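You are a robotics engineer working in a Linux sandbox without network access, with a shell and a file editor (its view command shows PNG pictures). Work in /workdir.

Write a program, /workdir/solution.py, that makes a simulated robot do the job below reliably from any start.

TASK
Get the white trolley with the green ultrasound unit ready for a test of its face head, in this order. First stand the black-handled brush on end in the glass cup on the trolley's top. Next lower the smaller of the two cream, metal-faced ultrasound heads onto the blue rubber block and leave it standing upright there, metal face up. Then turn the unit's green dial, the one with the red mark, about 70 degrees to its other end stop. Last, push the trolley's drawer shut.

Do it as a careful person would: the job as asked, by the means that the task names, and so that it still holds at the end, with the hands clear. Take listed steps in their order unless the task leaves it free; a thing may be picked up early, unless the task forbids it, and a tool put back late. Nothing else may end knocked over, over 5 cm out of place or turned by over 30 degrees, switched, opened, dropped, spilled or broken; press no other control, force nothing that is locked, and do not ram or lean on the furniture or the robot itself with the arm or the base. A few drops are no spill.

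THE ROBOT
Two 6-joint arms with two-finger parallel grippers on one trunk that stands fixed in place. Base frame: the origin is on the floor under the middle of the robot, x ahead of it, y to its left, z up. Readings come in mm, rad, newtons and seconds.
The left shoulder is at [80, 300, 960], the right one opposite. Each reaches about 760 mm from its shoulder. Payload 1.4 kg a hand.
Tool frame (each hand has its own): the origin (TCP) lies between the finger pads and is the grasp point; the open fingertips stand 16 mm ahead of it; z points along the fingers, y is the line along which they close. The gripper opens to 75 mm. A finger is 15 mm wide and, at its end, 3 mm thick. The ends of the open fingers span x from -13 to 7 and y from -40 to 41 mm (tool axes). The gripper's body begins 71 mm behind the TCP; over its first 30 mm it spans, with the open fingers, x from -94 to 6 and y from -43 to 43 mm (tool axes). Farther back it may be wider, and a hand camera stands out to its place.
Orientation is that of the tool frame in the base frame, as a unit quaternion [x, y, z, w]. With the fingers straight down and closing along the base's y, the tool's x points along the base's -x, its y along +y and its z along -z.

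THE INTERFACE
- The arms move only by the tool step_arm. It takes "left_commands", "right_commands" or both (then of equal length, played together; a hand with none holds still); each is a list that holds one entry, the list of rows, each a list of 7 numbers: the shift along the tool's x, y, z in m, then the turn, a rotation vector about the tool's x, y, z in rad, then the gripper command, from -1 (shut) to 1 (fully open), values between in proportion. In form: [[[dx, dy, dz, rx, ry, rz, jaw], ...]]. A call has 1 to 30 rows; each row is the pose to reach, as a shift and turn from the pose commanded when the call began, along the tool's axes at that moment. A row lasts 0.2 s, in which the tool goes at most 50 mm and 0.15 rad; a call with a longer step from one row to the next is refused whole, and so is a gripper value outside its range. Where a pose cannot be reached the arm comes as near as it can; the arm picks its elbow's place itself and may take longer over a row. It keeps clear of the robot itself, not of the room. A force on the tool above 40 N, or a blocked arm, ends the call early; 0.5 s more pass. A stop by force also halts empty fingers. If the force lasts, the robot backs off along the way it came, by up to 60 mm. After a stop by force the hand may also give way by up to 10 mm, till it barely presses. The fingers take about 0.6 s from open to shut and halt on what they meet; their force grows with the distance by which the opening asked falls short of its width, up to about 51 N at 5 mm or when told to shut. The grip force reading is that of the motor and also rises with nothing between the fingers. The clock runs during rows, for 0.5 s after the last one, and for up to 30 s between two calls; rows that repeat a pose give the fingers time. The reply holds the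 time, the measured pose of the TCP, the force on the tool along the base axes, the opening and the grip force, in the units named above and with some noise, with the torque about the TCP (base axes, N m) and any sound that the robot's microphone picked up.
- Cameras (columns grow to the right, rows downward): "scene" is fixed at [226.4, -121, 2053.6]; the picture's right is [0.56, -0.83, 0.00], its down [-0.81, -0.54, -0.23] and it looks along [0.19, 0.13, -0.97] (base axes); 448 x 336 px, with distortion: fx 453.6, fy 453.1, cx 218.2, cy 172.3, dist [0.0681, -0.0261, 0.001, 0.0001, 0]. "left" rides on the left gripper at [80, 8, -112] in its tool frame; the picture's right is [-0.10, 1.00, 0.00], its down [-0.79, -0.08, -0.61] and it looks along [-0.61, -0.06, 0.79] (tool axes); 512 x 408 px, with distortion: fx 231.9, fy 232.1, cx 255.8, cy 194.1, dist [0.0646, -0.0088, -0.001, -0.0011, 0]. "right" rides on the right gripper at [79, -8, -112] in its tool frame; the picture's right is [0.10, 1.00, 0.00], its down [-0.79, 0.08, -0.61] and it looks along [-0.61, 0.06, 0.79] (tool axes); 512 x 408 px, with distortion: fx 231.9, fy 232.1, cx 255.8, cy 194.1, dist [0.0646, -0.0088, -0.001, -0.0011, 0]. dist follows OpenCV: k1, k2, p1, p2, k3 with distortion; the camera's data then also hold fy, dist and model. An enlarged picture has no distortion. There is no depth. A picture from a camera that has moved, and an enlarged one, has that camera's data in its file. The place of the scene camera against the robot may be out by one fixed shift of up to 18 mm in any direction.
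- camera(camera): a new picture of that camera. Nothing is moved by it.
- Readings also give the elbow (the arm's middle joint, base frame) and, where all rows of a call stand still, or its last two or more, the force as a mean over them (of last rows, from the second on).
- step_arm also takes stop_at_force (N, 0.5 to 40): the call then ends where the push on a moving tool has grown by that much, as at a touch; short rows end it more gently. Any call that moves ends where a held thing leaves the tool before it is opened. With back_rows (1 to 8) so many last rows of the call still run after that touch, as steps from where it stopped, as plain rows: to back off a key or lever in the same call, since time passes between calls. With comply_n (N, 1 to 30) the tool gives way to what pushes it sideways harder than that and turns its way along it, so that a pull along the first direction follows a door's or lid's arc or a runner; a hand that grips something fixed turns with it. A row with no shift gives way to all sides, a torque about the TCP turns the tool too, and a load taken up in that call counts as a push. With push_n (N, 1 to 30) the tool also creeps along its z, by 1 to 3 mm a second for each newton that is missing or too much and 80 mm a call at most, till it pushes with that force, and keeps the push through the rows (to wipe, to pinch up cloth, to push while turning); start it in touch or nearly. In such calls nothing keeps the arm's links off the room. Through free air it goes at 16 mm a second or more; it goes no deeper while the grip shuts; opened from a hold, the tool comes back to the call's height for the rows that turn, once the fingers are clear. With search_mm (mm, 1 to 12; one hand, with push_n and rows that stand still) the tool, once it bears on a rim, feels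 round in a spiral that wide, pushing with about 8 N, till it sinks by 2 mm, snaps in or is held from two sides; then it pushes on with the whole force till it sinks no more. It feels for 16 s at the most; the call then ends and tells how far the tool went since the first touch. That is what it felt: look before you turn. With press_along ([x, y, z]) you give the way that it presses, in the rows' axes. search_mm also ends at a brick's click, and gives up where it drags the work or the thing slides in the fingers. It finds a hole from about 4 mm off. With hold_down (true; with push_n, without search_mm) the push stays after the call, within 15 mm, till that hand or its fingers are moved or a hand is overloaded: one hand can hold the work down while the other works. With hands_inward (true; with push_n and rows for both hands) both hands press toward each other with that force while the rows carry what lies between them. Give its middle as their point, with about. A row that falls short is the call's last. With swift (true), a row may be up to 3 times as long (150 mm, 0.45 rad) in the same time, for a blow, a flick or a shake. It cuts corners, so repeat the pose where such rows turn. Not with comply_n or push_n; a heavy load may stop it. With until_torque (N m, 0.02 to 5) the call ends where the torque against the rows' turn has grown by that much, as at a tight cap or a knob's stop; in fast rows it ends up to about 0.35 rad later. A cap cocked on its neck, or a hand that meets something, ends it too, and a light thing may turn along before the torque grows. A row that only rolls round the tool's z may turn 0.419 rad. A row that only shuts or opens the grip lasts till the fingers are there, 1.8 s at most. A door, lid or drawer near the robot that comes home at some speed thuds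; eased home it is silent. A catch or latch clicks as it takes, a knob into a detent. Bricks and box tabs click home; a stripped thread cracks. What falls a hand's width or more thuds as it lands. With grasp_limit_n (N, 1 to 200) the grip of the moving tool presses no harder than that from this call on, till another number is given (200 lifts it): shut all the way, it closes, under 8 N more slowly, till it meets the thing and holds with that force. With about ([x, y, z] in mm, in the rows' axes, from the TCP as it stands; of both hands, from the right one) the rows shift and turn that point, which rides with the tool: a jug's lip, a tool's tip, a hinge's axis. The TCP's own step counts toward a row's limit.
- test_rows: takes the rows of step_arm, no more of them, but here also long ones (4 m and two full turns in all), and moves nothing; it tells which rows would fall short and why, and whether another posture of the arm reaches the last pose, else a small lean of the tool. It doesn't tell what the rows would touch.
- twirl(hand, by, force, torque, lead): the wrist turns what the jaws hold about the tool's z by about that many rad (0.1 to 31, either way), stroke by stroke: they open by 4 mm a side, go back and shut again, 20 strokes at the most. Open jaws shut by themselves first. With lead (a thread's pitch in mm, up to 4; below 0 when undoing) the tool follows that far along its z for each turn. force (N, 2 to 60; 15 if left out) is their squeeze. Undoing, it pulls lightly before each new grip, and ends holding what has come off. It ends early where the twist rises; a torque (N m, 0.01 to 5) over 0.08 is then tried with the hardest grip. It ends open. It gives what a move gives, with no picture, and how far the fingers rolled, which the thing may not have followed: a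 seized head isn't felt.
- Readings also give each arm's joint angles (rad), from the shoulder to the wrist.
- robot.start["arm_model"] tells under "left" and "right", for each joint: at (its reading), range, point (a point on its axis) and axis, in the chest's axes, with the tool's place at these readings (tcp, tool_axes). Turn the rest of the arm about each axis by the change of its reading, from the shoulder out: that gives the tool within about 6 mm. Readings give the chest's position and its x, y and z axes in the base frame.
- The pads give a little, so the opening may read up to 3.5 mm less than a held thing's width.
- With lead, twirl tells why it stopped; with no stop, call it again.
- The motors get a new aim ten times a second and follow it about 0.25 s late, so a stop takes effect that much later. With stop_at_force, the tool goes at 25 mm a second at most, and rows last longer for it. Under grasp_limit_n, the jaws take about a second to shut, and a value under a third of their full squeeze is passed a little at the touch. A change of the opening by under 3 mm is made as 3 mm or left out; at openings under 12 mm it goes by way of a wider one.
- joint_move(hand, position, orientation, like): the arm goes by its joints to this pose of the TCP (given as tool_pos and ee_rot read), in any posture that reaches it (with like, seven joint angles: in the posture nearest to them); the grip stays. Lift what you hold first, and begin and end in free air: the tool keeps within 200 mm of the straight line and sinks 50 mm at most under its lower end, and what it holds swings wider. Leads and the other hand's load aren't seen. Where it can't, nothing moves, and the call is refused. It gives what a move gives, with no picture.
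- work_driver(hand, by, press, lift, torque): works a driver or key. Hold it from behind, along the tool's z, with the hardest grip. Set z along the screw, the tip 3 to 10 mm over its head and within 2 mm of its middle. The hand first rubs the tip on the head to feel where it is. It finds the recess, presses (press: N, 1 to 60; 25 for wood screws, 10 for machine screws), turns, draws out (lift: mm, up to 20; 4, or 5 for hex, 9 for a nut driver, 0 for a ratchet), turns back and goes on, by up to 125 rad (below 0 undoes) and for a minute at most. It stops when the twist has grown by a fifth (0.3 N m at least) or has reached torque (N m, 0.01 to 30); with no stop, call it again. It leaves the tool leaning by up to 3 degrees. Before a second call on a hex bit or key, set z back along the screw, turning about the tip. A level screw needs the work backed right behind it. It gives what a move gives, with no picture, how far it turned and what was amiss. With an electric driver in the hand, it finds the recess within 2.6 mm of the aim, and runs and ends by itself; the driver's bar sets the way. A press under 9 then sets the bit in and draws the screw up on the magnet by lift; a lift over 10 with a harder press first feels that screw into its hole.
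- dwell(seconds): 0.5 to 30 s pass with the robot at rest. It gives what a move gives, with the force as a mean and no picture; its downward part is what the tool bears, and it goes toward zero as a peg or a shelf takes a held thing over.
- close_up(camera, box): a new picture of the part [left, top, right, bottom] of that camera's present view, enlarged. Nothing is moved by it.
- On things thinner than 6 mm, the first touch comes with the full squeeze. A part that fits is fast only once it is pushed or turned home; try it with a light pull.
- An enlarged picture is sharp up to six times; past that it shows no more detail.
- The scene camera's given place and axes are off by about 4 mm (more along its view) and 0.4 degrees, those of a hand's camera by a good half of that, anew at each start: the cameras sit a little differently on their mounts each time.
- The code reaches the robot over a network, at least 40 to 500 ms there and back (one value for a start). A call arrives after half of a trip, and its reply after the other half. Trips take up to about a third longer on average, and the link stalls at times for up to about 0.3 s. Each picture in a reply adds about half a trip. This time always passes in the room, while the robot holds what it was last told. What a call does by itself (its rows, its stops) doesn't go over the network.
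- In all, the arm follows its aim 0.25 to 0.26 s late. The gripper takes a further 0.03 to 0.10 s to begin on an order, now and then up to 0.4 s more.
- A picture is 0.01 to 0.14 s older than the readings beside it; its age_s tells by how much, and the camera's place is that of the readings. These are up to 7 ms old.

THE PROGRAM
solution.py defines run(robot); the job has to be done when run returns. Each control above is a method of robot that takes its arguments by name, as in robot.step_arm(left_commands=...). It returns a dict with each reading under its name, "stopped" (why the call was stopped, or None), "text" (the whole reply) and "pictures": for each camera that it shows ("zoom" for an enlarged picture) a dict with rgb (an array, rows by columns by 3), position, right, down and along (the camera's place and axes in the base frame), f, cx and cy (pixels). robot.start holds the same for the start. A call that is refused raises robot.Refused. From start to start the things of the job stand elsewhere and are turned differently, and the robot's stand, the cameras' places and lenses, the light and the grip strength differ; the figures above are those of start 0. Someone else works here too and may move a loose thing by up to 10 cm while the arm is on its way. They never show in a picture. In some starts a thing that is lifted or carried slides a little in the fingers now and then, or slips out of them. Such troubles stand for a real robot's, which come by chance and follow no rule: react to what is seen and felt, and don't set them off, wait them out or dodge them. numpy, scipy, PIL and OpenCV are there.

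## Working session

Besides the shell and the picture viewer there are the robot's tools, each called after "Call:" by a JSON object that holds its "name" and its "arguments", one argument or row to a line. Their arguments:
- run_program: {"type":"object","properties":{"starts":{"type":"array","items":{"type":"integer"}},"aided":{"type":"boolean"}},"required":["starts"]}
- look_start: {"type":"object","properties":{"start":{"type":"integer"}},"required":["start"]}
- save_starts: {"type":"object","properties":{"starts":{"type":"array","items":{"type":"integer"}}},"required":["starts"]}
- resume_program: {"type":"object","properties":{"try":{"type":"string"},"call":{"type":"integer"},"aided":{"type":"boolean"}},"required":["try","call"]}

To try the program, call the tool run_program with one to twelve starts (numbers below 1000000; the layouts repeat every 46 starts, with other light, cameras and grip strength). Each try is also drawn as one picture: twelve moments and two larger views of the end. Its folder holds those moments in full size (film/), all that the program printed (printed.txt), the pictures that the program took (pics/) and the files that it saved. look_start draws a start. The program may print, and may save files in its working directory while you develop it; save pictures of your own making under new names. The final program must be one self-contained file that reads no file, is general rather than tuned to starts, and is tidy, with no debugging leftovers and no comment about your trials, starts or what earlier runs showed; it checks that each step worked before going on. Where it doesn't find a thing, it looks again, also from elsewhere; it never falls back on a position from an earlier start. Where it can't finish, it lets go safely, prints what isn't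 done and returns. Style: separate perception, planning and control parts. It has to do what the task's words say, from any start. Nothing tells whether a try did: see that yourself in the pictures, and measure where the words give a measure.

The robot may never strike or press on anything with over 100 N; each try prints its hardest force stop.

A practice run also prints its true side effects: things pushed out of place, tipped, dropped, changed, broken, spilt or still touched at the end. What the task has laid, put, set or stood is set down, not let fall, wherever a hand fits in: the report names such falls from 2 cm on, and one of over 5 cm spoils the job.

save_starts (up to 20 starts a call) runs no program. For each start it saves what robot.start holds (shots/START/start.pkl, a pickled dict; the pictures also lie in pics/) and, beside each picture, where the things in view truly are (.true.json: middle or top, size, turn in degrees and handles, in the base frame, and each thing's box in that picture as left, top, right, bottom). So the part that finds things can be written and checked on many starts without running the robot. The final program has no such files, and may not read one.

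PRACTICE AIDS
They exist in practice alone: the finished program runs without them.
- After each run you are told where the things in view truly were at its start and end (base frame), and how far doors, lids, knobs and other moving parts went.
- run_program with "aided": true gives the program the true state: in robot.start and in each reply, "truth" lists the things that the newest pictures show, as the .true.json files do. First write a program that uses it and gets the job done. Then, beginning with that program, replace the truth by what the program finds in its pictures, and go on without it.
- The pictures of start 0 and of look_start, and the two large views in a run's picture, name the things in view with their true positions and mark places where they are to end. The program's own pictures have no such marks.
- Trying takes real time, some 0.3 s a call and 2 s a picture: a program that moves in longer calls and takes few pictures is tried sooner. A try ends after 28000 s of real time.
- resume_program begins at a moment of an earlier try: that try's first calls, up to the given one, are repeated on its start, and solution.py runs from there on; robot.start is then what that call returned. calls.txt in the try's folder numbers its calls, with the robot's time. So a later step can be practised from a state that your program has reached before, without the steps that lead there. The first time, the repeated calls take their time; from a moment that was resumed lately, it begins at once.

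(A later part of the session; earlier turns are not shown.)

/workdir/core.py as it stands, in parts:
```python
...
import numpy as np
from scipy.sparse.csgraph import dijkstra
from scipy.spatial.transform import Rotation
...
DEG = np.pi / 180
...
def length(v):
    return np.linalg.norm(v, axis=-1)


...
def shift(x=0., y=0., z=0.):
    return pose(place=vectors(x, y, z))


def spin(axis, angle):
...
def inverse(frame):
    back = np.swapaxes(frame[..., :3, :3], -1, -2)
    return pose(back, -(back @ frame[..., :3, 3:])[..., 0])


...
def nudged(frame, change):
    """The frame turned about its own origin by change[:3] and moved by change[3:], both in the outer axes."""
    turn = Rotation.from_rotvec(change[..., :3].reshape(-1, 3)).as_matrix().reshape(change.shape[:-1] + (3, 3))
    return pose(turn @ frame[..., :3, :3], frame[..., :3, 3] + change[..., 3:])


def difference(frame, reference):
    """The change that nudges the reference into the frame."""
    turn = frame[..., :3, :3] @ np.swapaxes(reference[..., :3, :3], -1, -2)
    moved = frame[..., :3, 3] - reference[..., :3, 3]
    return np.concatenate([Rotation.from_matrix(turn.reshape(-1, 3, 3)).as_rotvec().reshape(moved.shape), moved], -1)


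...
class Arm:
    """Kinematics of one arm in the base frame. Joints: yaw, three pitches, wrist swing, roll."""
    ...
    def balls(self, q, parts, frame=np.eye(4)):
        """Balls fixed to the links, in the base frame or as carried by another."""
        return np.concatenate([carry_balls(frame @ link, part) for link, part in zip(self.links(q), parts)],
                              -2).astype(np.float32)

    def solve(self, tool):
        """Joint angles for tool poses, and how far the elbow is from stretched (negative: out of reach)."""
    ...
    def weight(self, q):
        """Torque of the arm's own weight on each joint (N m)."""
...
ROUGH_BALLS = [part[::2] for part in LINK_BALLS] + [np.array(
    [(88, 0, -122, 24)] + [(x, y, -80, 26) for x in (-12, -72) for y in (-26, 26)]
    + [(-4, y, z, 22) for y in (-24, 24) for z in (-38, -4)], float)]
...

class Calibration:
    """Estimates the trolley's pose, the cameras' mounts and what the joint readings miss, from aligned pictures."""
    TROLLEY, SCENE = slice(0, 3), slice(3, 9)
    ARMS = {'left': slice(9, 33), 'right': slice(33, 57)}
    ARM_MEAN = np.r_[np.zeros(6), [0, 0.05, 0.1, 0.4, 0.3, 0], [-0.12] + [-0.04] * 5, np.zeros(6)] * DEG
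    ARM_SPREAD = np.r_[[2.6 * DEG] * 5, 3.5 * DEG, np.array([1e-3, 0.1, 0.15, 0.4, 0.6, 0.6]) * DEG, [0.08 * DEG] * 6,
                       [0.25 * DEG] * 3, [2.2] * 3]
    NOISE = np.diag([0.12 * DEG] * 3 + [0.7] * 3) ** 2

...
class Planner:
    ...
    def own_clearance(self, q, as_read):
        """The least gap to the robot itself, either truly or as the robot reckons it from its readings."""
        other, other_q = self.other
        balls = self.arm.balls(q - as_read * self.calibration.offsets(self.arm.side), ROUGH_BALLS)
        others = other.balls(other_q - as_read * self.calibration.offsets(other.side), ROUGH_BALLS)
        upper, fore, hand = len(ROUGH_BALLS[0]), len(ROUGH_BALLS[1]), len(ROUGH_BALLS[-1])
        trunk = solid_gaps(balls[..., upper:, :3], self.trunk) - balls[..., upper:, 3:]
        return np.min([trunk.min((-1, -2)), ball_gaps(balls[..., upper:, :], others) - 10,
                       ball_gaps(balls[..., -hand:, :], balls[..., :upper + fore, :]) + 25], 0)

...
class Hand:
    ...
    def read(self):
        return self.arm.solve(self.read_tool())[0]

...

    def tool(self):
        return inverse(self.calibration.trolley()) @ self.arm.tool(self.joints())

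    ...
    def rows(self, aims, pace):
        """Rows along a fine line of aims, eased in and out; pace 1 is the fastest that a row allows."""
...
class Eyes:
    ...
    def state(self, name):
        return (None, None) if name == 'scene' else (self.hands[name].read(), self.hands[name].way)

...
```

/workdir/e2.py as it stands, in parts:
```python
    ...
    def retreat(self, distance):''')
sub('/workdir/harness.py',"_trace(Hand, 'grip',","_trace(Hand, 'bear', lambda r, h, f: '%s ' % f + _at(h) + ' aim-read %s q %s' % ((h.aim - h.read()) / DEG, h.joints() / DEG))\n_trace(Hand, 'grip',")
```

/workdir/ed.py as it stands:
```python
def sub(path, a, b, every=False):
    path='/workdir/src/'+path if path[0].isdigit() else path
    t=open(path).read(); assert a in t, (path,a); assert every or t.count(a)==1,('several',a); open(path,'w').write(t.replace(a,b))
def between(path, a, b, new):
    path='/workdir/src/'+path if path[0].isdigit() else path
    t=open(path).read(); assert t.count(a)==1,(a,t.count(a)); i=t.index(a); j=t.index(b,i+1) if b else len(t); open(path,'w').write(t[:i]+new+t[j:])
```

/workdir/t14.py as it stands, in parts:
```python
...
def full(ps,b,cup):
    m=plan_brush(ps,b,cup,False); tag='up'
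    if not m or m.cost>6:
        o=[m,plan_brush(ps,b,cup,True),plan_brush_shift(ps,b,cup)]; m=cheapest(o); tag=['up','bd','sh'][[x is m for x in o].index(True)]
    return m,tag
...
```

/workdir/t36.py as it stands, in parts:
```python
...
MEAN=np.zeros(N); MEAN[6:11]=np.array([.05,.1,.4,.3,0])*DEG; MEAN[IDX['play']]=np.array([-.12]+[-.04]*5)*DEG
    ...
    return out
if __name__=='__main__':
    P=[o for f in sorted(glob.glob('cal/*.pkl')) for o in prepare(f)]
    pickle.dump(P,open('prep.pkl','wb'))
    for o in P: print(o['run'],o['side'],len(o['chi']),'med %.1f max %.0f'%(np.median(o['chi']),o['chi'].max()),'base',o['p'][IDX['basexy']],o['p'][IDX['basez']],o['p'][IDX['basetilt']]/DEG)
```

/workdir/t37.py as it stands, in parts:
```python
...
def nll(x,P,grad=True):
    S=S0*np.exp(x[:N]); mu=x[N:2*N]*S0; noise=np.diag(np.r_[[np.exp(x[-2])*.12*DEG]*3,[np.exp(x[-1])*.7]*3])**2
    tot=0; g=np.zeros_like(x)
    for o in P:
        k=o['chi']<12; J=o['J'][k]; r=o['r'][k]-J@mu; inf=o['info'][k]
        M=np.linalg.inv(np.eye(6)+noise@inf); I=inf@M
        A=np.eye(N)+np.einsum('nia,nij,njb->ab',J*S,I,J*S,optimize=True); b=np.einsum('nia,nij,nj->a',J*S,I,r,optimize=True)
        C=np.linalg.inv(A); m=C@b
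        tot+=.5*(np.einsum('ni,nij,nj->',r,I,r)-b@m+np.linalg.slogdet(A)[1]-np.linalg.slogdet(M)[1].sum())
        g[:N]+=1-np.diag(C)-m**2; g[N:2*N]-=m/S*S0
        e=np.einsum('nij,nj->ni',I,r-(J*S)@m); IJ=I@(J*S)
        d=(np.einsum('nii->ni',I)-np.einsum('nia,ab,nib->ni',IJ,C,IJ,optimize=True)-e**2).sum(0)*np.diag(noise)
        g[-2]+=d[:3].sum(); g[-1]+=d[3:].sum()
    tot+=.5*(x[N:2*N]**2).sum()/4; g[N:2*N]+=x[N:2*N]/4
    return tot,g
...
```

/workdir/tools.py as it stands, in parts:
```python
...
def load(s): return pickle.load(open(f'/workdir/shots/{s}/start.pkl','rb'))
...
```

```bash
cd /workdir && python t36.py > /tmp/p.txt; awk '$7>25' /tmp/p.txt | cut -c1-60; cat > t39.py <<'EOF'
from t36 import *
P=[o for o in pickle.load(open('prep.pkl','rb')) if (o['chi']<12).sum()>2]
names=[g+(str(i) if k>1 else '') for g,k,s in G for i in range(k)]; ix={n:i for i,n in enumerate(names)}
def unit_of(nm): return 1 if nm[:4] in('mpos','len0','len1','len2') or nm[:6] in('basexy','basez') else .01 if nm[:4] in('gain','foca') else DEG
U=np.array([unit_of(n) for n in names])
def stats(rot,pos,P=P):
    noise=np.diag([rot*DEG]*3+[pos]*3)**2; A,b,c=[],[],0
    for o in P:
        k=o['chi']<12; J=o['J'][k]*S0; r=o['r'][k]+o['J'][k]@MEAN; inf=o['info'][k]; M=np.linalg.inv(np.eye(6)+noise@inf); I=inf@M
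        A.append(np.einsum('nia,nij,njb->ab',J,I,J,optimize=True)); b.append(np.einsum('nia,nij,nj->a',J,I,r,optimize=True)); c+=np.einsum('ni,nij,nj->',r,I,r)-np.linalg.slogdet(M)[1].sum()
    return np.array(A),np.array(b),c
def fit(means,spreads,loads,st,x0=None):
    A,b,c=st; mi=[ix[n] for n in means]; ent=[(ix[n],ix[n]) for n in spreads]+[(ix[a],ix[k]) for a,k in loads]; cols=sorted({k for _,k in ent}); ri=[a for a,_ in ent]; ci=[cols.index(k) for _,k in ent]
    def f(x):
        mu=np.zeros(N); mu[mi]=x[:len(mi)]; L=np.zeros((N,len(cols))); L[ri,ci]=x[len(mi):]
        bb=b-A@mu; AL=A@L; K=np.eye(len(cols))+L.T@AL; C=np.linalg.inv(K); bl=bb@L; m=np.einsum('nab,nb->na',C,bl)
        tot=.5*(c-(b+bb).sum(0)@mu-(bl*m).sum()+np.linalg.slogdet(K)[1].sum()); h=bb-np.einsum('nab,nb->na',AL,m)
        gL=(AL@C).sum(0)-h.T@m
        return tot,np.r_[-h.sum(0)[mi],gL[ri,ci]]
    keys=[('m',n) for n in means]+[('s',n) for n in spreads]+[('l',l) for l in loads]
    x=np.array([(x0 or {}).get(k,.3 if k[0]=='s' else 0) for k in keys],float)
    r=minimize(f,x,jac=True,method='BFGS',options=dict(maxiter=400,gtol=1e-2))
    return r.fun,dict(zip(keys,r.x))
def show(x):
    for kind in 'msl':
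        print(kind,'  '.join('%s %.3f'%(k[1] if kind!='l' else '%s<%s'%k[1],v*(S0/U)[ix[k[1] if kind!='l' else k[1][0]]]) for k,v in x.items() if k[0]==kind))
if __name__=='__main__':
    st=stats(.03,.45); print(len(P))
    means=['sag1','sag2','sag3','sag4']+['play%d'%i for i in range(6)]; spreads=['off%d'%i for i in range(6)]+['mrot0','mrot1','mrot2','mpos0','mpos1','mpos2','basexy0','basexy1','basez','basetilt0','basetilt1']
    loads=[('basexy0','off3'),('off0','off4'),('basexy1','off4'),('basexy1','off5')]
    best,x=fit(means,spreads,loads,st); print(best); show(x)
    pool=[n for n in names if n[:4] not in('comp','twis','tool') and n[:6]!='basero' and n not in('skew7','skew8','skew9')]
    for step in range(14):
        cands=[('m',n) for n in pool if n not in means]+[('s',n) for n in pool if n not in spreads]+[('l',(a,k)) for a in spreads[:3]+spreads[12:17] for k in('off3','off4','off5') if (a,k) not in loads]
        res=[(fit(means+[n]*(k=='m'),spreads+[n]*(k=='s'),loads+[n]*(k=='l'),st,x),k,n) for k,n in cands]
        res.sort(key=lambda e:e[0][0]); print(step,[(k,n,round(best-r[0])) for r,k,n in res[:4]],flush=True)
        (best,x),k,n=res[0]; {'m':means,'s':spreads,'l':loads}[k].append(n)
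        pickle.dump(x,open('x%d.pkl'%step,'wb'))
        if step%3==2: show(x)
    show(x)
EOF
OMP_NUM_THREADS=1 timeout 570 python t39.py
```

```text
90
5814.155946960647
m sag1 0.047  sag2 0.040  sag3 0.317  sag4 0.617  play0 -0.145  play1 -0.037  play2 -0.014  play3 -0.012  play4 -0.054  play5 -0.030
s off0 -0.121  off1 0.487  off2 -0.250  off3 2.805  off4 1.383  off5 2.327  mrot0 0.180  mrot1 0.176  mrot2 0.000  mpos0 2.215  mpos1 -1.504  mpos2 2.479  basexy0 -1.395  basexy1 -0.646  basez 2.620  basetilt0 0.275  basetilt1 0.757
l basexy0<off3 11.619  off0<off4 0.371  basexy1<off4 1.659  basexy1<off5 -1.222
0 [('s', 'sin2', 73), ('s', 'sin7', 58), ('m', 'basetilt1', 54), ('m', 'sin2', 37)]
1 [('m', 'basetilt1', 53), ('s', 'len1', 25), ('s', 'gain2', 23), ('s', 'sin7', 22)]
2 [('s', 'gain2', 24), ('s', 'len1', 24), ('s', 'sag1', 24), ('s', 'sin7', 22)]
m sag1 0.048  sag2 0.046  sag3 0.304  sag4 0.655  play0 -0.146  play1 -0.038  play2 -0.014  play3 -0.012  play4 -0.054  play5 -0.029  basetilt1 -0.647
s off0 -0.114  off1 0.395  off2 -0.238  off3 2.829  off4 1.380  off5 2.330  mrot0 0.173  mrot1 0.172  mrot2 0.000  mpos0 2.203  mpos1 -1.436  mpos2 2.398  basexy0 -1.530  basexy1 -0.613  basez 2.395  basetilt0 0.292  basetilt1 0.360  sin2 0.312  gain2 0.135
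l basexy0<off3 11.580  off0<off4 0.370  basexy1<off4 1.639  basexy1<off5 -1.238
3 [('s', 'len0', 24), ('m', 'len0', 23), ('l', ('basez', 'off3'), 22), ('m', 'basetilt0', 21)]
4 [('s', 'skew4', 23), ('m', 'basetilt0', 21), ('l', ('basez', 'off3'), 18), ('s', 'play4', 14)]
5 [('m', 'basetilt0', 20), ('l', ('basez', 'off3'), 18), ('s', 'skew2', 13), ('l', ('basetilt0', 'off4'), 12)]
m sag1 0.051  sag2 0.048  sag3 0.301  sag4 0.665  play0 -0.144  play1 -0.038  play2 -0.012  play3 -0.012  play4 -0.053  play5 -0.029  basetilt1 -0.658  basetilt0 -0.203
s off0 -0.122  off1 0.350  off2 -0.225  off3 2.840  off4 1.377  off5 2.323  mrot0 0.168  mrot1 0.174  mrot2 0.000  mpos0 2.186  mpos1 -1.411  mpos2 2.371  basexy0 -1.438  basexy1 -0.790  basez 2.541  basetilt0 0.199  basetilt1 0.336  sin2 0.323  gain2 0.143  len0 0.978  skew4 0.072
l basexy0<off3 11.668  off0<off4 0.368  basexy1<off4 1.607  basexy1<off5 -1.295
6 [('l', ('basez', 'off3'), 18), ('l', ('basetilt0', 'off4'), 15), ('m', 'len0', 13), ('s', 'skew2', 12)]
7 [('l', ('basetilt0', 'off4'), 15), ('m', 'len0', 14), ('s', 'sag1', 12), ('s', 'play0', 12)]
8 [('m', 'len0', 14), ('s', 'sag1', 13), ('s', 'skew2', 12), ('s', 'play0', 12)]
m sag1 0.054  sag2 0.047  sag3 0.302  sag4 0.669  play0 -0.144  play1 -0.037  play2 -0.011  play3 -0.010  play4 -0.054  play5 -0.031  basetilt1 -0.673  basetilt0 -0.186  len0 -0.713
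s off0 -0.119  off1 0.325  off2 -0.236  off3 2.880  off4 1.388  off5 2.324  mrot0 0.166  mrot1 0.168  mrot2 0.000  mpos0 2.168  mpos1 -1.399  mpos2 2.311  basexy0 -1.460  basexy1 -0.752  basez 2.003  basetilt0 0.129  basetilt1 0.328  sin2 0.337  gain2 0.151  len0 0.690  skew4 0.070
l basexy0<off3 11.779  off0<off4 0.363  basexy1<off4 1.582  basexy1<off5 -1.298  basez<off3 -1.897  basetilt0<off4 0.133
9 [('s', 'sag1', 12), ('s', 'play0', 12), ('s', 'skew2', 12), ('m', 'basexy0', 11)]
10 [('s', 'play0', 13), ('m', 'basexy0', 11), ('s', 'skew2', 10), ('m', 'sin2', 10)]
11 [('m', 'basexy0', 11), ('m', 'sin2', 10), ('m', 'mpos2', 9), ('m', 'off3', 8)]
m sag1 0.055  sag2 0.051  sag3 0.306  sag4 0.674  play0 -0.145  play1 -0.038  play2 -0.011  play3 -0.010  play4 -0.053  play5 -0.034  basetilt1 -0.666  basetilt0 -0.190  len0 -0.752  basexy0 0.978
s off0 -0.114  off1 0.203  off2 -0.235  off3 2.896  off4 1.387  off5 2.326  mrot0 0.167  mrot1 0.161  mrot2 0.000  mpos0 2.137  mpos1 -1.393  mpos2 2.237  basexy0 -1.301  basexy1 -0.694  basez 1.902  basetilt0 0.129  basetilt1 0.296  sin2 0.326  gain2 0.109  len0 0.804  skew4 0.067  sag1 0.015  play0 0.020
l basexy0<off3 11.615  off0<off4 0.360  basexy1<off4 1.602  basexy1<off5 -1.300  basez<off3 -1.959  basetilt0<off4 0.137
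12 [('s', 'skew2', 8), ('m', 'sin2', 7), ('s', 'skew3', 7), ('m', 'sin10', 6)]
13 [('m', 'sin2', 7), ('m', 'mpos2', 7), ('m', 'sin10', 6), ('s', 'play4', 6)]
m sag1 0.055  sag2 0.056  sag3 0.296  sag4 0.679  play0 -0.146  play1 -0.038  play2 -0.012  play3 -0.010  play4 -0.053  play5 -0.033  basetilt1 -0.664  basetilt0 -0.184  len0 -0.791  basexy0 0.789  sin2 -0.176
s off0 -0.115  off1 0.228  off2 -0.216  off3 2.896  off4 1.391  off5 2.325  mrot0 0.166  mrot1 0.157  mrot2 0.000  mpos0 2.128  mpos1 -1.382  mpos2 2.236  basexy0 -1.195  basexy1 -0.744  basez 1.917  basetilt0 0.124  basetilt1 0.306  sin2 0.284  gain2 0.108  len0 0.804  skew4 0.068  sag1 0.015  play0 0.019  skew2 0.075
l basexy0<off3 11.590  off0<off4 0.361  basexy1<off4 1.571  basexy1<off5 -1.322  basez<off3 -1.904  basetilt0<off4 0.136
```

```bash
cd /workdir && cp -r src src_ctx8 && cp core.py core_old.py && grep -n "trolley()" src/*.py harness.py *.py | grep -v "^core\|^solution" | cut -c1-170 | head -50
```

```text
src/5_planning.py:49:        self.arm, self.calibration, self.trolley = arm, calibration, calibration.trolley()
src/6_control.py:49:        return inverse(self.calibration.trolley()) @ self.arm.tool(self.joints())
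src/6_control.py:58:        places = (inverse(self.calibration.trolley()) @ self.arm.tool(q[:, None] + 1e-4 * np.eye(7, 6, -1)))[..., :3, 3]
src/6_control.py:132:        q, bend = self.arm.solve(self.calibration.trolley() @ tools)
src/6_control.py:142:        q, bend = self.arm.solve(self.calibration.trolley() @ tools)
src/6_control.py:177:        return self.arm.balls(self.joints(), parts, inverse(self.calibration.trolley()))
src/6_control.py:240:            found.append((count, self.calibration.trolley()))
src/7_job.py:157:            if self.eyes.find_trolley() or self.eyes.find_trolley():
src/7_job.py:532:        job.find_trolley()
harness.py:61:_trace(Hand, 'settle', lambda r, h, q, *a: _at(h, inverse(h.calibration.trolley()) @ h.arm.tool(q)) + ' trim %s' % (h.trim / DEG))
harness.py:63:_trace(Job, 'travel', lambda r, j, h, q, *a, **k: _at(h, inverse(h.calibration.trolley()) @ h.arm.tool(q)) + ' dq %s' % ((h.joints() - q) / DEG * h.way))
e2.py:96:        tools = inverse(self.calibration.trolley()) @ self.arm.tool(self.joints() + 1e-4 * np.eye(7, 6, -1))
e3.py:6:        places = (inverse(self.calibration.trolley()) @ self.arm.tool(q[:, None] + 1e-4 * np.eye(7, 6, -1)))[..., :3, 3]
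harness.py:61:_trace(Hand, 'settle', lambda r, h, q, *a: _at(h, inverse(h.calibration.trolley()) @ h.arm.tool(q)) + ' trim %s' % (h.trim / DEG))
harness.py:63:_trace(Job, 'travel', lambda r, j, h, q, *a, **k: _at(h, inverse(h.calibration.trolley()) @ h.arm.tool(q)) + ' dq %s' % ((h.joints() - q) / DEG * h.way))
replay.py:33:                eyes.use(t); p.cover[:]=1e4; f.append((eyes.fit('scene',p)[1],eyes.calibration.trolley()))
t1.py:16:        d=difference(cal.trolley(),F); out.append('n %3d f %.2f err %s'%(n,fr,np.r_[d[3:5],d[2]/DEG]))
t2.py:26:    print('trolley',difference(cal.trolley(),F)[2:5]*[57.3,1,1],'scene',cal.state[6:9])
t34.py:26:    pickle.dump(dict(data=list(DATA),F=F,mounts=eyes.mounts,trolley=eyes.calibration.trolley(),chest=[rec[0][2][k] for k in('chest position','chest axes')]),ope
t35.py:14:      e=difference(c.trolley(),D['F']); row+=' || %s %.1f'%(e[3:5].round(),e[2]/DEG) if not fixed else ' ||'
```

```bash
cd /workdir && cat harness.py; cat t10.py; cat ed.py; cat mk.sh lg.sh
```

```text
# ---------------- development harness (not part of the final program)
import pickle, sys, time, traceback
np.set_printoptions(precision=1, suppress=True, linewidth=200)
_LOG = open('log.txt', 'w'); _REC = []; _S = dict(n=0, truth={}, job=None, pics=0)
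_NAMES = {'mask brush': 'brush', 'stick cup': 'cup', 'face ultrasound head': 'head', 'test block': 'block'}
def _log(*a):
    print('[%d]' % _S['n'], *a, file=_LOG, flush=True)
def _short(v):
    if isinstance(v, Plan): return 'Plan(c%.1f clr%.0f p%s z%s)' % (v.cost, v.clearance, v.tools[-1][:3, 3], v.tools[-1][:3, 2] * 100)
    if isinstance(v, Move): return 'Move(c%.1f %s %s %s)' % (v.cost, v.side, _short(v.pick), _short(v.place))
    if isinstance(v, Match): return 'Match(v%s z%.0f s%s f%s e%.0f)' % (np.round(v.values, 2).tolist(), v.pose[2, 3], (v.shown * 100).astype(int), (v.fit * 100).astype(int), v.score)
    if isinstance(v, tuple): return '(' + ', '.join(_short(x) for x in v) + ')'
    if isinstance(v, np.ndarray) and v.shape == (4, 4): return 'T%s' % v[:3, 3]
    if isinstance(v, np.ndarray) and v.size > 8: return 'array%s' % (v.shape,)
    if isinstance(v, float): return '%.2f' % v
    return str(v)[:150]
def _truth(reply):
    for t in reply.get('truth') or []:
        if t['name'] == 'white trolley drawer' and 'F' not in _S:
            v = -unit(t['axis']); _S['F'] = pose(np.stack([[v[1], -v[0], 0], v, UP], 1), np.r_[np.array(t['centre'][:2]) + v[:2] * (t['now'] - 100), 0])
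    for t in reply.get('truth') or []:
        if 'F' not in _S: break
        if t['name'] in _NAMES:
            val = (tuple(carry(inverse(_S['F']), [t['centre']])[0].round().astype(int).tolist()), round(t.get('yaw', 0) - np.arctan2(_S['F'][1, 0], _S['F'][0, 0]) / DEG), t.get('tilt'))
        elif 'now' in t: val = t['now']
        else: continue
        if _S['truth'].get(t['name']) != val: _log('      TRUE', t['name'], val)
        _S['truth'][t['name']] = val
class _Proxy:
    def __init__(self, robot):
        self._r = robot; self.start = robot.start; self.Refused = robot.Refused; _REC.append(('start', {}, robot.start)); _truth(robot.start)
    def __getattr__(self, name):
        def call(**kw):
            try: r = getattr(self._r, name)(**kw)
            except self.Refused as e:
                _log('REFUSED', name, e); raise
            _S['n'] += 1
            if name == 'close_up':
                _S['pics'] += 1; _log('   pic', _S['pics'], kw['camera'], kw['box'])
            elif r.get('stopped') or r.get('heard') or 'out of reach' in r.get('text', ''): _log('   REPLY', r.get('stopped'), r.get('heard'), [l for l in r['text'].splitlines() if 'out of reach' in l])
            _REC.append((name, kw, {k: v for k, v in r.items()})); _truth(r)
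            return r
        return call
def _trace(owner, name, after=None):
    f = owner[name] if isinstance(owner, dict) else getattr(owner, name)
    def g(*a, **k):
        t0 = time.time(); r = f(*a, **k)
        _log(name, after(r, *a, **k) if after else _short(r), '%.1fs' % (time.time() - t0) if time.time() - t0 > 2 else '')
        return r
    if isinstance(owner, dict): owner[name] = g
    else: setattr(owner, name, g)
    return g
def _at(h, goal=None):
    T = h.tool(); e = '' if goal is None else 'miss %s %s' % (difference(T, goal)[3:], difference(T, goal)[:3] / DEG)
    return '%s at %s %s w%.1f F%s' % (h.side, T[:3, 3], e, h.width(), np.array(h.readings[h.side + '_wrist_force']))
for _n in [n for n in list(globals()) if n.startswith('find_') or n in ('plan_brush_shift', 'plan_head', 'plan_dial', 'plan_drawer', 'plan_view', 'plan_drawer_pull', 'plan_brush_drag', 'plan_dial_rub')]:
    _g = _trace(globals(), _n)
    for _k, _v in list(globals().get('LOOKS', {}).items()):
        _v.finders[:] = [_g if _f.__name__ == _n else _f for _f in _v.finders]
_trace(Hand, 'line', lambda r, h, goal, *a, **k: _at(h, np.reshape(goal, (-1, 4, 4))[-1]))
_trace(Hand, 'settle', lambda r, h, q, *a: _at(h, inverse(h.calibration.trolley()) @ h.arm.tool(q)) + ' trim %s' % (h.trim / DEG))
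_trace(Hand, 'grip', lambda r, h, *a, **k: '%s ' % (a,) + _at(h))
_trace(Job, 'travel', lambda r, j, h, q, *a, **k: _at(h, inverse(h.calibration.trolley()) @ h.arm.tool(q)) + ' dq %s' % ((h.joints() - q) / DEG * h.way))
_trace(Job, 'review_head', lambda r, j, h: 'off %.1f lean %.1f' % (r[0], r[1] / DEG))
_trace(Job, 'pinch_brush', lambda r, j, h, p: 'bd%d %s' % (j.bristles_down, _short(p)))
_align = align
def align(picture, guess, doubt, rng):
    r = _align(picture, guess, doubt, rng); e = difference(r[0], guess); _log('   align n%d f%.2f' % r[2:], e[:3] / DEG, e[3:]); return r
_run = run
def run(robot):
    import builtins
    _print = builtins.print
    def both(*a, **k):
        if 'file' not in k: _log('PRINT', *a)
        _print(*a, **k)
    globals()['print'] = both
    t0 = time.time()
    try: _run(_Proxy(robot))
    except Exception: both(traceback.format_exc()[-900:])
    both('calls', _S['n'], 'pics', _S['pics'], '%.0fs' % (time.time() - t0))
    pickle.dump(_REC, open('rec.pkl', 'wb'))
from t6 import *
import core
def setup(s):
    F=frame(s); th=things_of(s); cal=Calibration(F,arms,{'scene':pose(place=load(s%46)['pictures']['scene']['position'])})
    P=lambda w,th,d=100:[Planner(a,cal,obstacles(th,d),(o,o.rest),w) for a,o in zip(arms.values(),list(arms.values())[::-1])]
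    return th,P
if __name__=='__main__':
  for s in map(int,sys.argv[1:]):
    th,P=setup(s)
    for p in P(28,th):
      for bd in (0,1):
        for flip in (0,np.pi):
          for grip in (95,108,125):
            row=''
            for tilt in range(-30,61,10):
                lean=np.arange(-50,51,5)*DEG
                axis = th['brush'] @ brush_end(bd) @ shift(z=grip)
                axis = facing(axis[:3, 3], axis[:3, Z], -UP) @ spin(Z, lean)
                hand = spin(Y, np.pi / 2 + tilt*DEG) @ spin(Z, flip) @ shift(x=1, z=-FINGERTIP)
                lowest = carry(axis @ hand, grid((-8, 6), (-8, 8), [FINGERTIP]))[..., Z].min(1)
                grasps = axis @ shift(x=(lowest - axis[:, Z, 3] + 5) / np.cos(lean)) @ hand
                q,sp=p.joints(grasps); ok=sp>0
                if ok.any(): ok&=p.clearance(q,('board','brush','drawer'))>4
                if ok.any():
                    k=np.where(ok)[0][np.abs(lean[ok]).argmin()]
                    pl=plan_brush_place(p,th['cup'],inverse(grasps[k])@th['brush'],bd)
                    row+=' %d:L%d%s'%(tilt,round(lean[k]/DEG),'/P%.0f'%pl.clearance if pl else '')
            if row: print(s,p.arm.side,'bd',bd,'flip',int(flip>0),'grip',grip,row)
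def sub(path, a, b, every=False):
    path='/workdir/src/'+path if path[0].isdigit() else path
    t=open(path).read(); assert a in t, (path,a); assert every or t.count(a)==1,('several',a); open(path,'w').write(t.replace(a,b))
def between(path, a, b, new):
    path='/workdir/src/'+path if path[0].isdigit() else path
    t=open(path).read(); assert t.count(a)==1,(a,t.count(a)); i=t.index(a); j=t.index(b,i+1) if b else len(t); open(path,'w').write(t[:i]+new+t[j:])
#!/bin/bash
# usage: mk.sh mode...  -> solution.py with harness and the given self-made mishaps
python build.py harness.py
if [ $# -gt 0 ]; then echo "_MODES = '$*'.split()" >> solution.py; cat inject.py >> solution.py; fi
#!/bin/bash
# usage: lg.sh run_dir from to
awk -v a=${2:-0} -v b=${3:-9999} '{n=substr($1,2)+0} n>=a && n<=b' runs/$1/log.txt | grep -v "   pic " | sed -e 's/  */ /g' -e 's/\[ /[/g' -e 's/ \]/]/g' | cut -c1-${4:-170}
```

```bash
cd /workdir && python - <<'EOF'
from ed import *
between('3_views.py','class Calibration:',None,'''def arm_errors():
    """An arm's errors as a table: their usual values, and a stack of independent ways in which they vary.

    A row holds a value for each joint (offset, bending per N m, play, wobble), or a nudge (hand camera, base).
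    An offset in the wrist comes with a change at the base that leaves the fingertips near where they are read."""
    usual = np.array([[0] * 6, [0, .055, .05, .3, .67, 0], [-.145, -.04, -.01, -.01, -.05, -.03], [0] * 6, [0] * 6,
                      [-.19, -.66, 0, 0, 0, 0]])
    spread = np.array([[.2, .4, .35, 2.9, 1.5, 2.5], [0, .02, .02, .05, .2, .2], [.03] * 6, [.1, .1, .4, .1, .1, .1],
                       [.22, .22, .2, 2.3, 1.8, 2.4], [.2, .4, .1, 2, 1.5, 2.5]])
    causes = np.diag(spread.ravel()).reshape(-1, 6, 6)
    causes[3, BASE, 3:] = 11.6, 0, -1.9
    causes[4, OFFSET, 0], causes[4, BASE] = .39, (.14, 0, 0, 0, 1.7, 0)
    causes[5, BASE, 3:] = 0, -1.4, 0
    units = np.full((6, 6), DEG)
    units[MOUNT:, 3:] = 1
    return (usual * units).ravel(), (causes * units).reshape(-1, 36)


class Calibration:
    """Estimates the trolley's pose, the cameras' mounts and what the joint readings miss, from aligned pictures."""
    TROLLEY, SCENE = slice(0, 3), slice(3, 9)
    ARMS = {'left': slice(9, 45), 'right': slice(45, 81)}
    NOISE = np.diag([0.06 * DEG] * 3 + [0.5] * 3) ** 2

    def __init__(self, trolley, arms, mounts):
        self.arms, self.mounts, self.records = arms, mounts, []
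        usual, causes = arm_errors()
        place = [trolley[X, 3], trolley[Y, 3], np.arctan2(trolley[Y, X], trolley[X, X])]
        self.state = np.r_[place, np.zeros(6), usual, usual]
        self.causes = block_diag(np.diag([20, 20, 3 * DEG] + [0.4 * DEG] * 3 + [11] * 3), causes, causes)
        self.amounts, self.doubt = np.zeros(len(self.causes)), np.eye(len(self.causes))

    def errors(self, side, row, state=None):
        return (self.state if state is None else state)[..., self.ARMS[side]][..., 6 * row:6 * row + 6]

    def base(self, side, state=None):
        """The move from where the readings put an arm to where it truly stands."""
        foot = shift(*self.arms[side].base)
        return nudged(foot, self.errors(side, BASE, state)) @ inverse(foot)

    def trolley(self, side=None, state=None):
        """The trolley's pose in the base frame, or in that frame as one arm has it."""
        x, y, yaw = (self.state if state is None else state)[..., self.TROLLEY].T
        return (inverse(self.base(side, state)) if side else np.eye(4)) @ shift(x, y) @ spin(Z, yaw)

    def offsets(self, side):
        return self.errors(side, OFFSET)

    def bias(self, side, q, way=0., state=None):
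        """What to add to joint readings after moving that way."""
        offset, bending, play, wobble = (self.errors(side, row, state) for row in (OFFSET, BENDING, PLAY, WOBBLE))
        return offset + bending * self.arms[side].weight(q) + play * way + wobble * np.sin(q)

    def mount(self, side, state=None):
        return nudged(self.mounts[side], self.errors(side, MOUNT, state))

    def camera(self, name, q, way, state):
        if name == 'scene':
            return inverse(self.trolley(None, state)) @ nudged(self.mounts[name], state[..., self.SCENE])
        tool = self.arms[name].tool(q + self.bias(name, q, way, state))
        return inverse(self.trolley(name, state)) @ tool @ self.mount(name, state)

    def linearised(self, name, q, way):
        cameras = self.camera(name, q, way, np.r_[[self.state], self.state + 1e-3 * self.causes])
        return cameras[0], difference(cameras[1:], cameras[0]).T / 1e-3

    def predict(self, name, q=None, way=None):
        """A camera's pose in the trolley's frame, and its covariance."""
        camera, slopes = self.linearised(name, q, way)
        return camera, slopes @ self.doubt @ slopes.T + 4 * self.NOISE

    def add(self, name, q, way, camera, information):
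        """Takes in one aligned picture; pictures that disagree with the rest count for little."""
        information = information @ np.linalg.inv(np.eye(6) + self.NOISE @ information)
        self.records = [r for r in self.records if r[0] != name or (q is not None and np.abs(r[1] - q).max() > 1e-3)]
        self.records.append((name, q, way, camera, information))
        for round_ in range(5):
            matrix, pull = np.eye(len(self.causes)), -self.amounts
            for name, q, way, camera, information in self.records:
                expected, slopes = self.linearised(name, q, way)
                miss = difference(camera, expected)
                trust = 1 / (1 + miss @ information @ miss / 20) if round_ > 1 else 1
                matrix += trust * slopes.T @ information @ slopes
                pull += trust * slopes.T @ information @ miss
            self.doubt = np.linalg.inv(matrix)
            self.amounts, self.state = self.amounts + self.doubt @ pull, self.state + self.doubt @ pull @ self.causes

''')
sub('3_views.py','def arm_errors():','OFFSET, BENDING, PLAY, WOBBLE, MOUNT, BASE = range(6)\n\n\ndef arm_errors():')
sub('1_geometry.py','from scipy.sparse','from scipy.linalg import block_diag\nfrom scipy.sparse')
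sub('5_planning.py',"arm, calibration, calibration.trolley()","arm, calibration, calibration.trolley(arm.side)")
between('5_planning.py',"        other, other_q = self.other\n","        upper, fore, hand =",'''        balls, others = (arm.balls(angles - self.calibration.offsets(arm.side), ROUGH_BALLS) if as_read
                         else arm.balls(angles, ROUGH_BALLS, self.calibration.base(arm.side))
                         for arm, angles in ((self.arm, q), self.other))
''')
sub('6_control.py',"    def tool(self):\n        return inverse(self.calibration.trolley()) @","    def trolley(self):\n        return self.calibration.trolley(self.side)\n\n    def tool(self):\n        return inverse(self.trolley()) @")
sub('6_control.py',"(inverse(self.calibration.trolley()) @ self.arm.tool(q[:, None]","(inverse(self.trolley()) @ self.arm.tool(q[:, None]")
sub('6_control.py',"self.arm.solve(self.calibration.trolley() @ tools)","self.arm.solve(self.trolley() @ tools)",True)
sub('6_control.py',"parts, inverse(self.calibration.trolley()))","parts, inverse(self.trolley()))")
sub('/workdir/harness.py',"h.calibration.trolley()","h.trolley()",True)
EOF
python build.py; cat > t40.py <<'EOF'
"""Old against new calibration: tool error after the first three pictures of an arm, and from one picture to the next."""
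import pickle,glob,core,core_old
from core import *
np.set_printoptions(precision=1,suppress=True,linewidth=220)
def tool(m,c,d):
    s=d['name']; F=c.trolley(s) if m is core else c.trolley()
    return inverse(F)@c.arms[s].tool(d['q']+c.bias(s,d['q'],d['way']))
R={}
for f in sorted(glob.glob('cal/*.pkl'))[::2]:
    D=pickle.load(open(f,'rb')); data=D['data'][:45]; arms={s:Arm(s) for s in('left','right')}
    for m in (core_old,core):
        c=m.Calibration(D['trolley'],arms,D['mounts']); cnt=dict(left=0,right=0,scene=0); T3={}; rows=[]
        for d in data:
            s=d['name']
            if s!='scene' and cnt[s]:
                miss=difference(d['cam'],c.predict(s,d['q'],d['way'])[0]); P=c.predict(s,d['q'],d['way'])[1]
                I=d['info']@np.linalg.inv(np.eye(6)+core_old.Calibration.NOISE@d['info']); I2=d['info']@np.linalg.inv(np.eye(6)+P@d['info'])
                rows.append((cnt[s],miss@I@miss,miss@I2@miss,tool(m,c,d),d))
            c.add(s,d['q'],d['way'],d['cam'],d['info']); cnt[s]+=1
            if cnt[s]==3 and s!='scene': T3[s]=[(tool(m,c,e),e) for e in data if e['name']==s][3:]
        r=R.setdefault(m.__name__,dict(chi=[],own=[],nxt=[],t3=[],F=[]))
        for k,chi,own,T,d in rows:
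            if k>=3: r['chi'].append(chi); r['own'].append(own); r['nxt'].append(length((T-tool(m,c,d))[:3,3]))
        r['t3']+=[length((T-tool(m,c,d))[:3,3]) for s in T3 for T,d in T3[s]]; e=difference(c.trolley(),D['F']); r['F'].append(length(e[3:]))
for n,r in R.items():
    print(n); [print('  ',k,len(v),np.percentile(v,[50,80,95,99,100])) for k,v in r.items()]
EOF
OMP_NUM_THREADS=1 python t40.py
```

```text
2075 lines; longest 120
core_old
   chi 409 [  4.5  14.3  37.6  95.3 155.3]
   own 409 [ 1.5  3.9  8.5 19.1 27.3]
   nxt 409 [1.4 2.7 5.1 7.2 9.3]
   t3 409 [ 3.4  5.4  7.5  8.8 14.2]
   F 23 [ 9.6 18.5 22.1 23.7 24.1]
core
   chi 409 [  2.3   6.1  13.4  28.4 136.5]
   own 409 [ 1.1  2.8  5.4 11.6 25.6]
   nxt 409 [0.9 1.7 3.1 4.4 4.9]
   t3 409 [1.8 3.1 4.6 5.1 5.4]
   F 23 [1.5 2.2 3.2 3.7 3.8]
```

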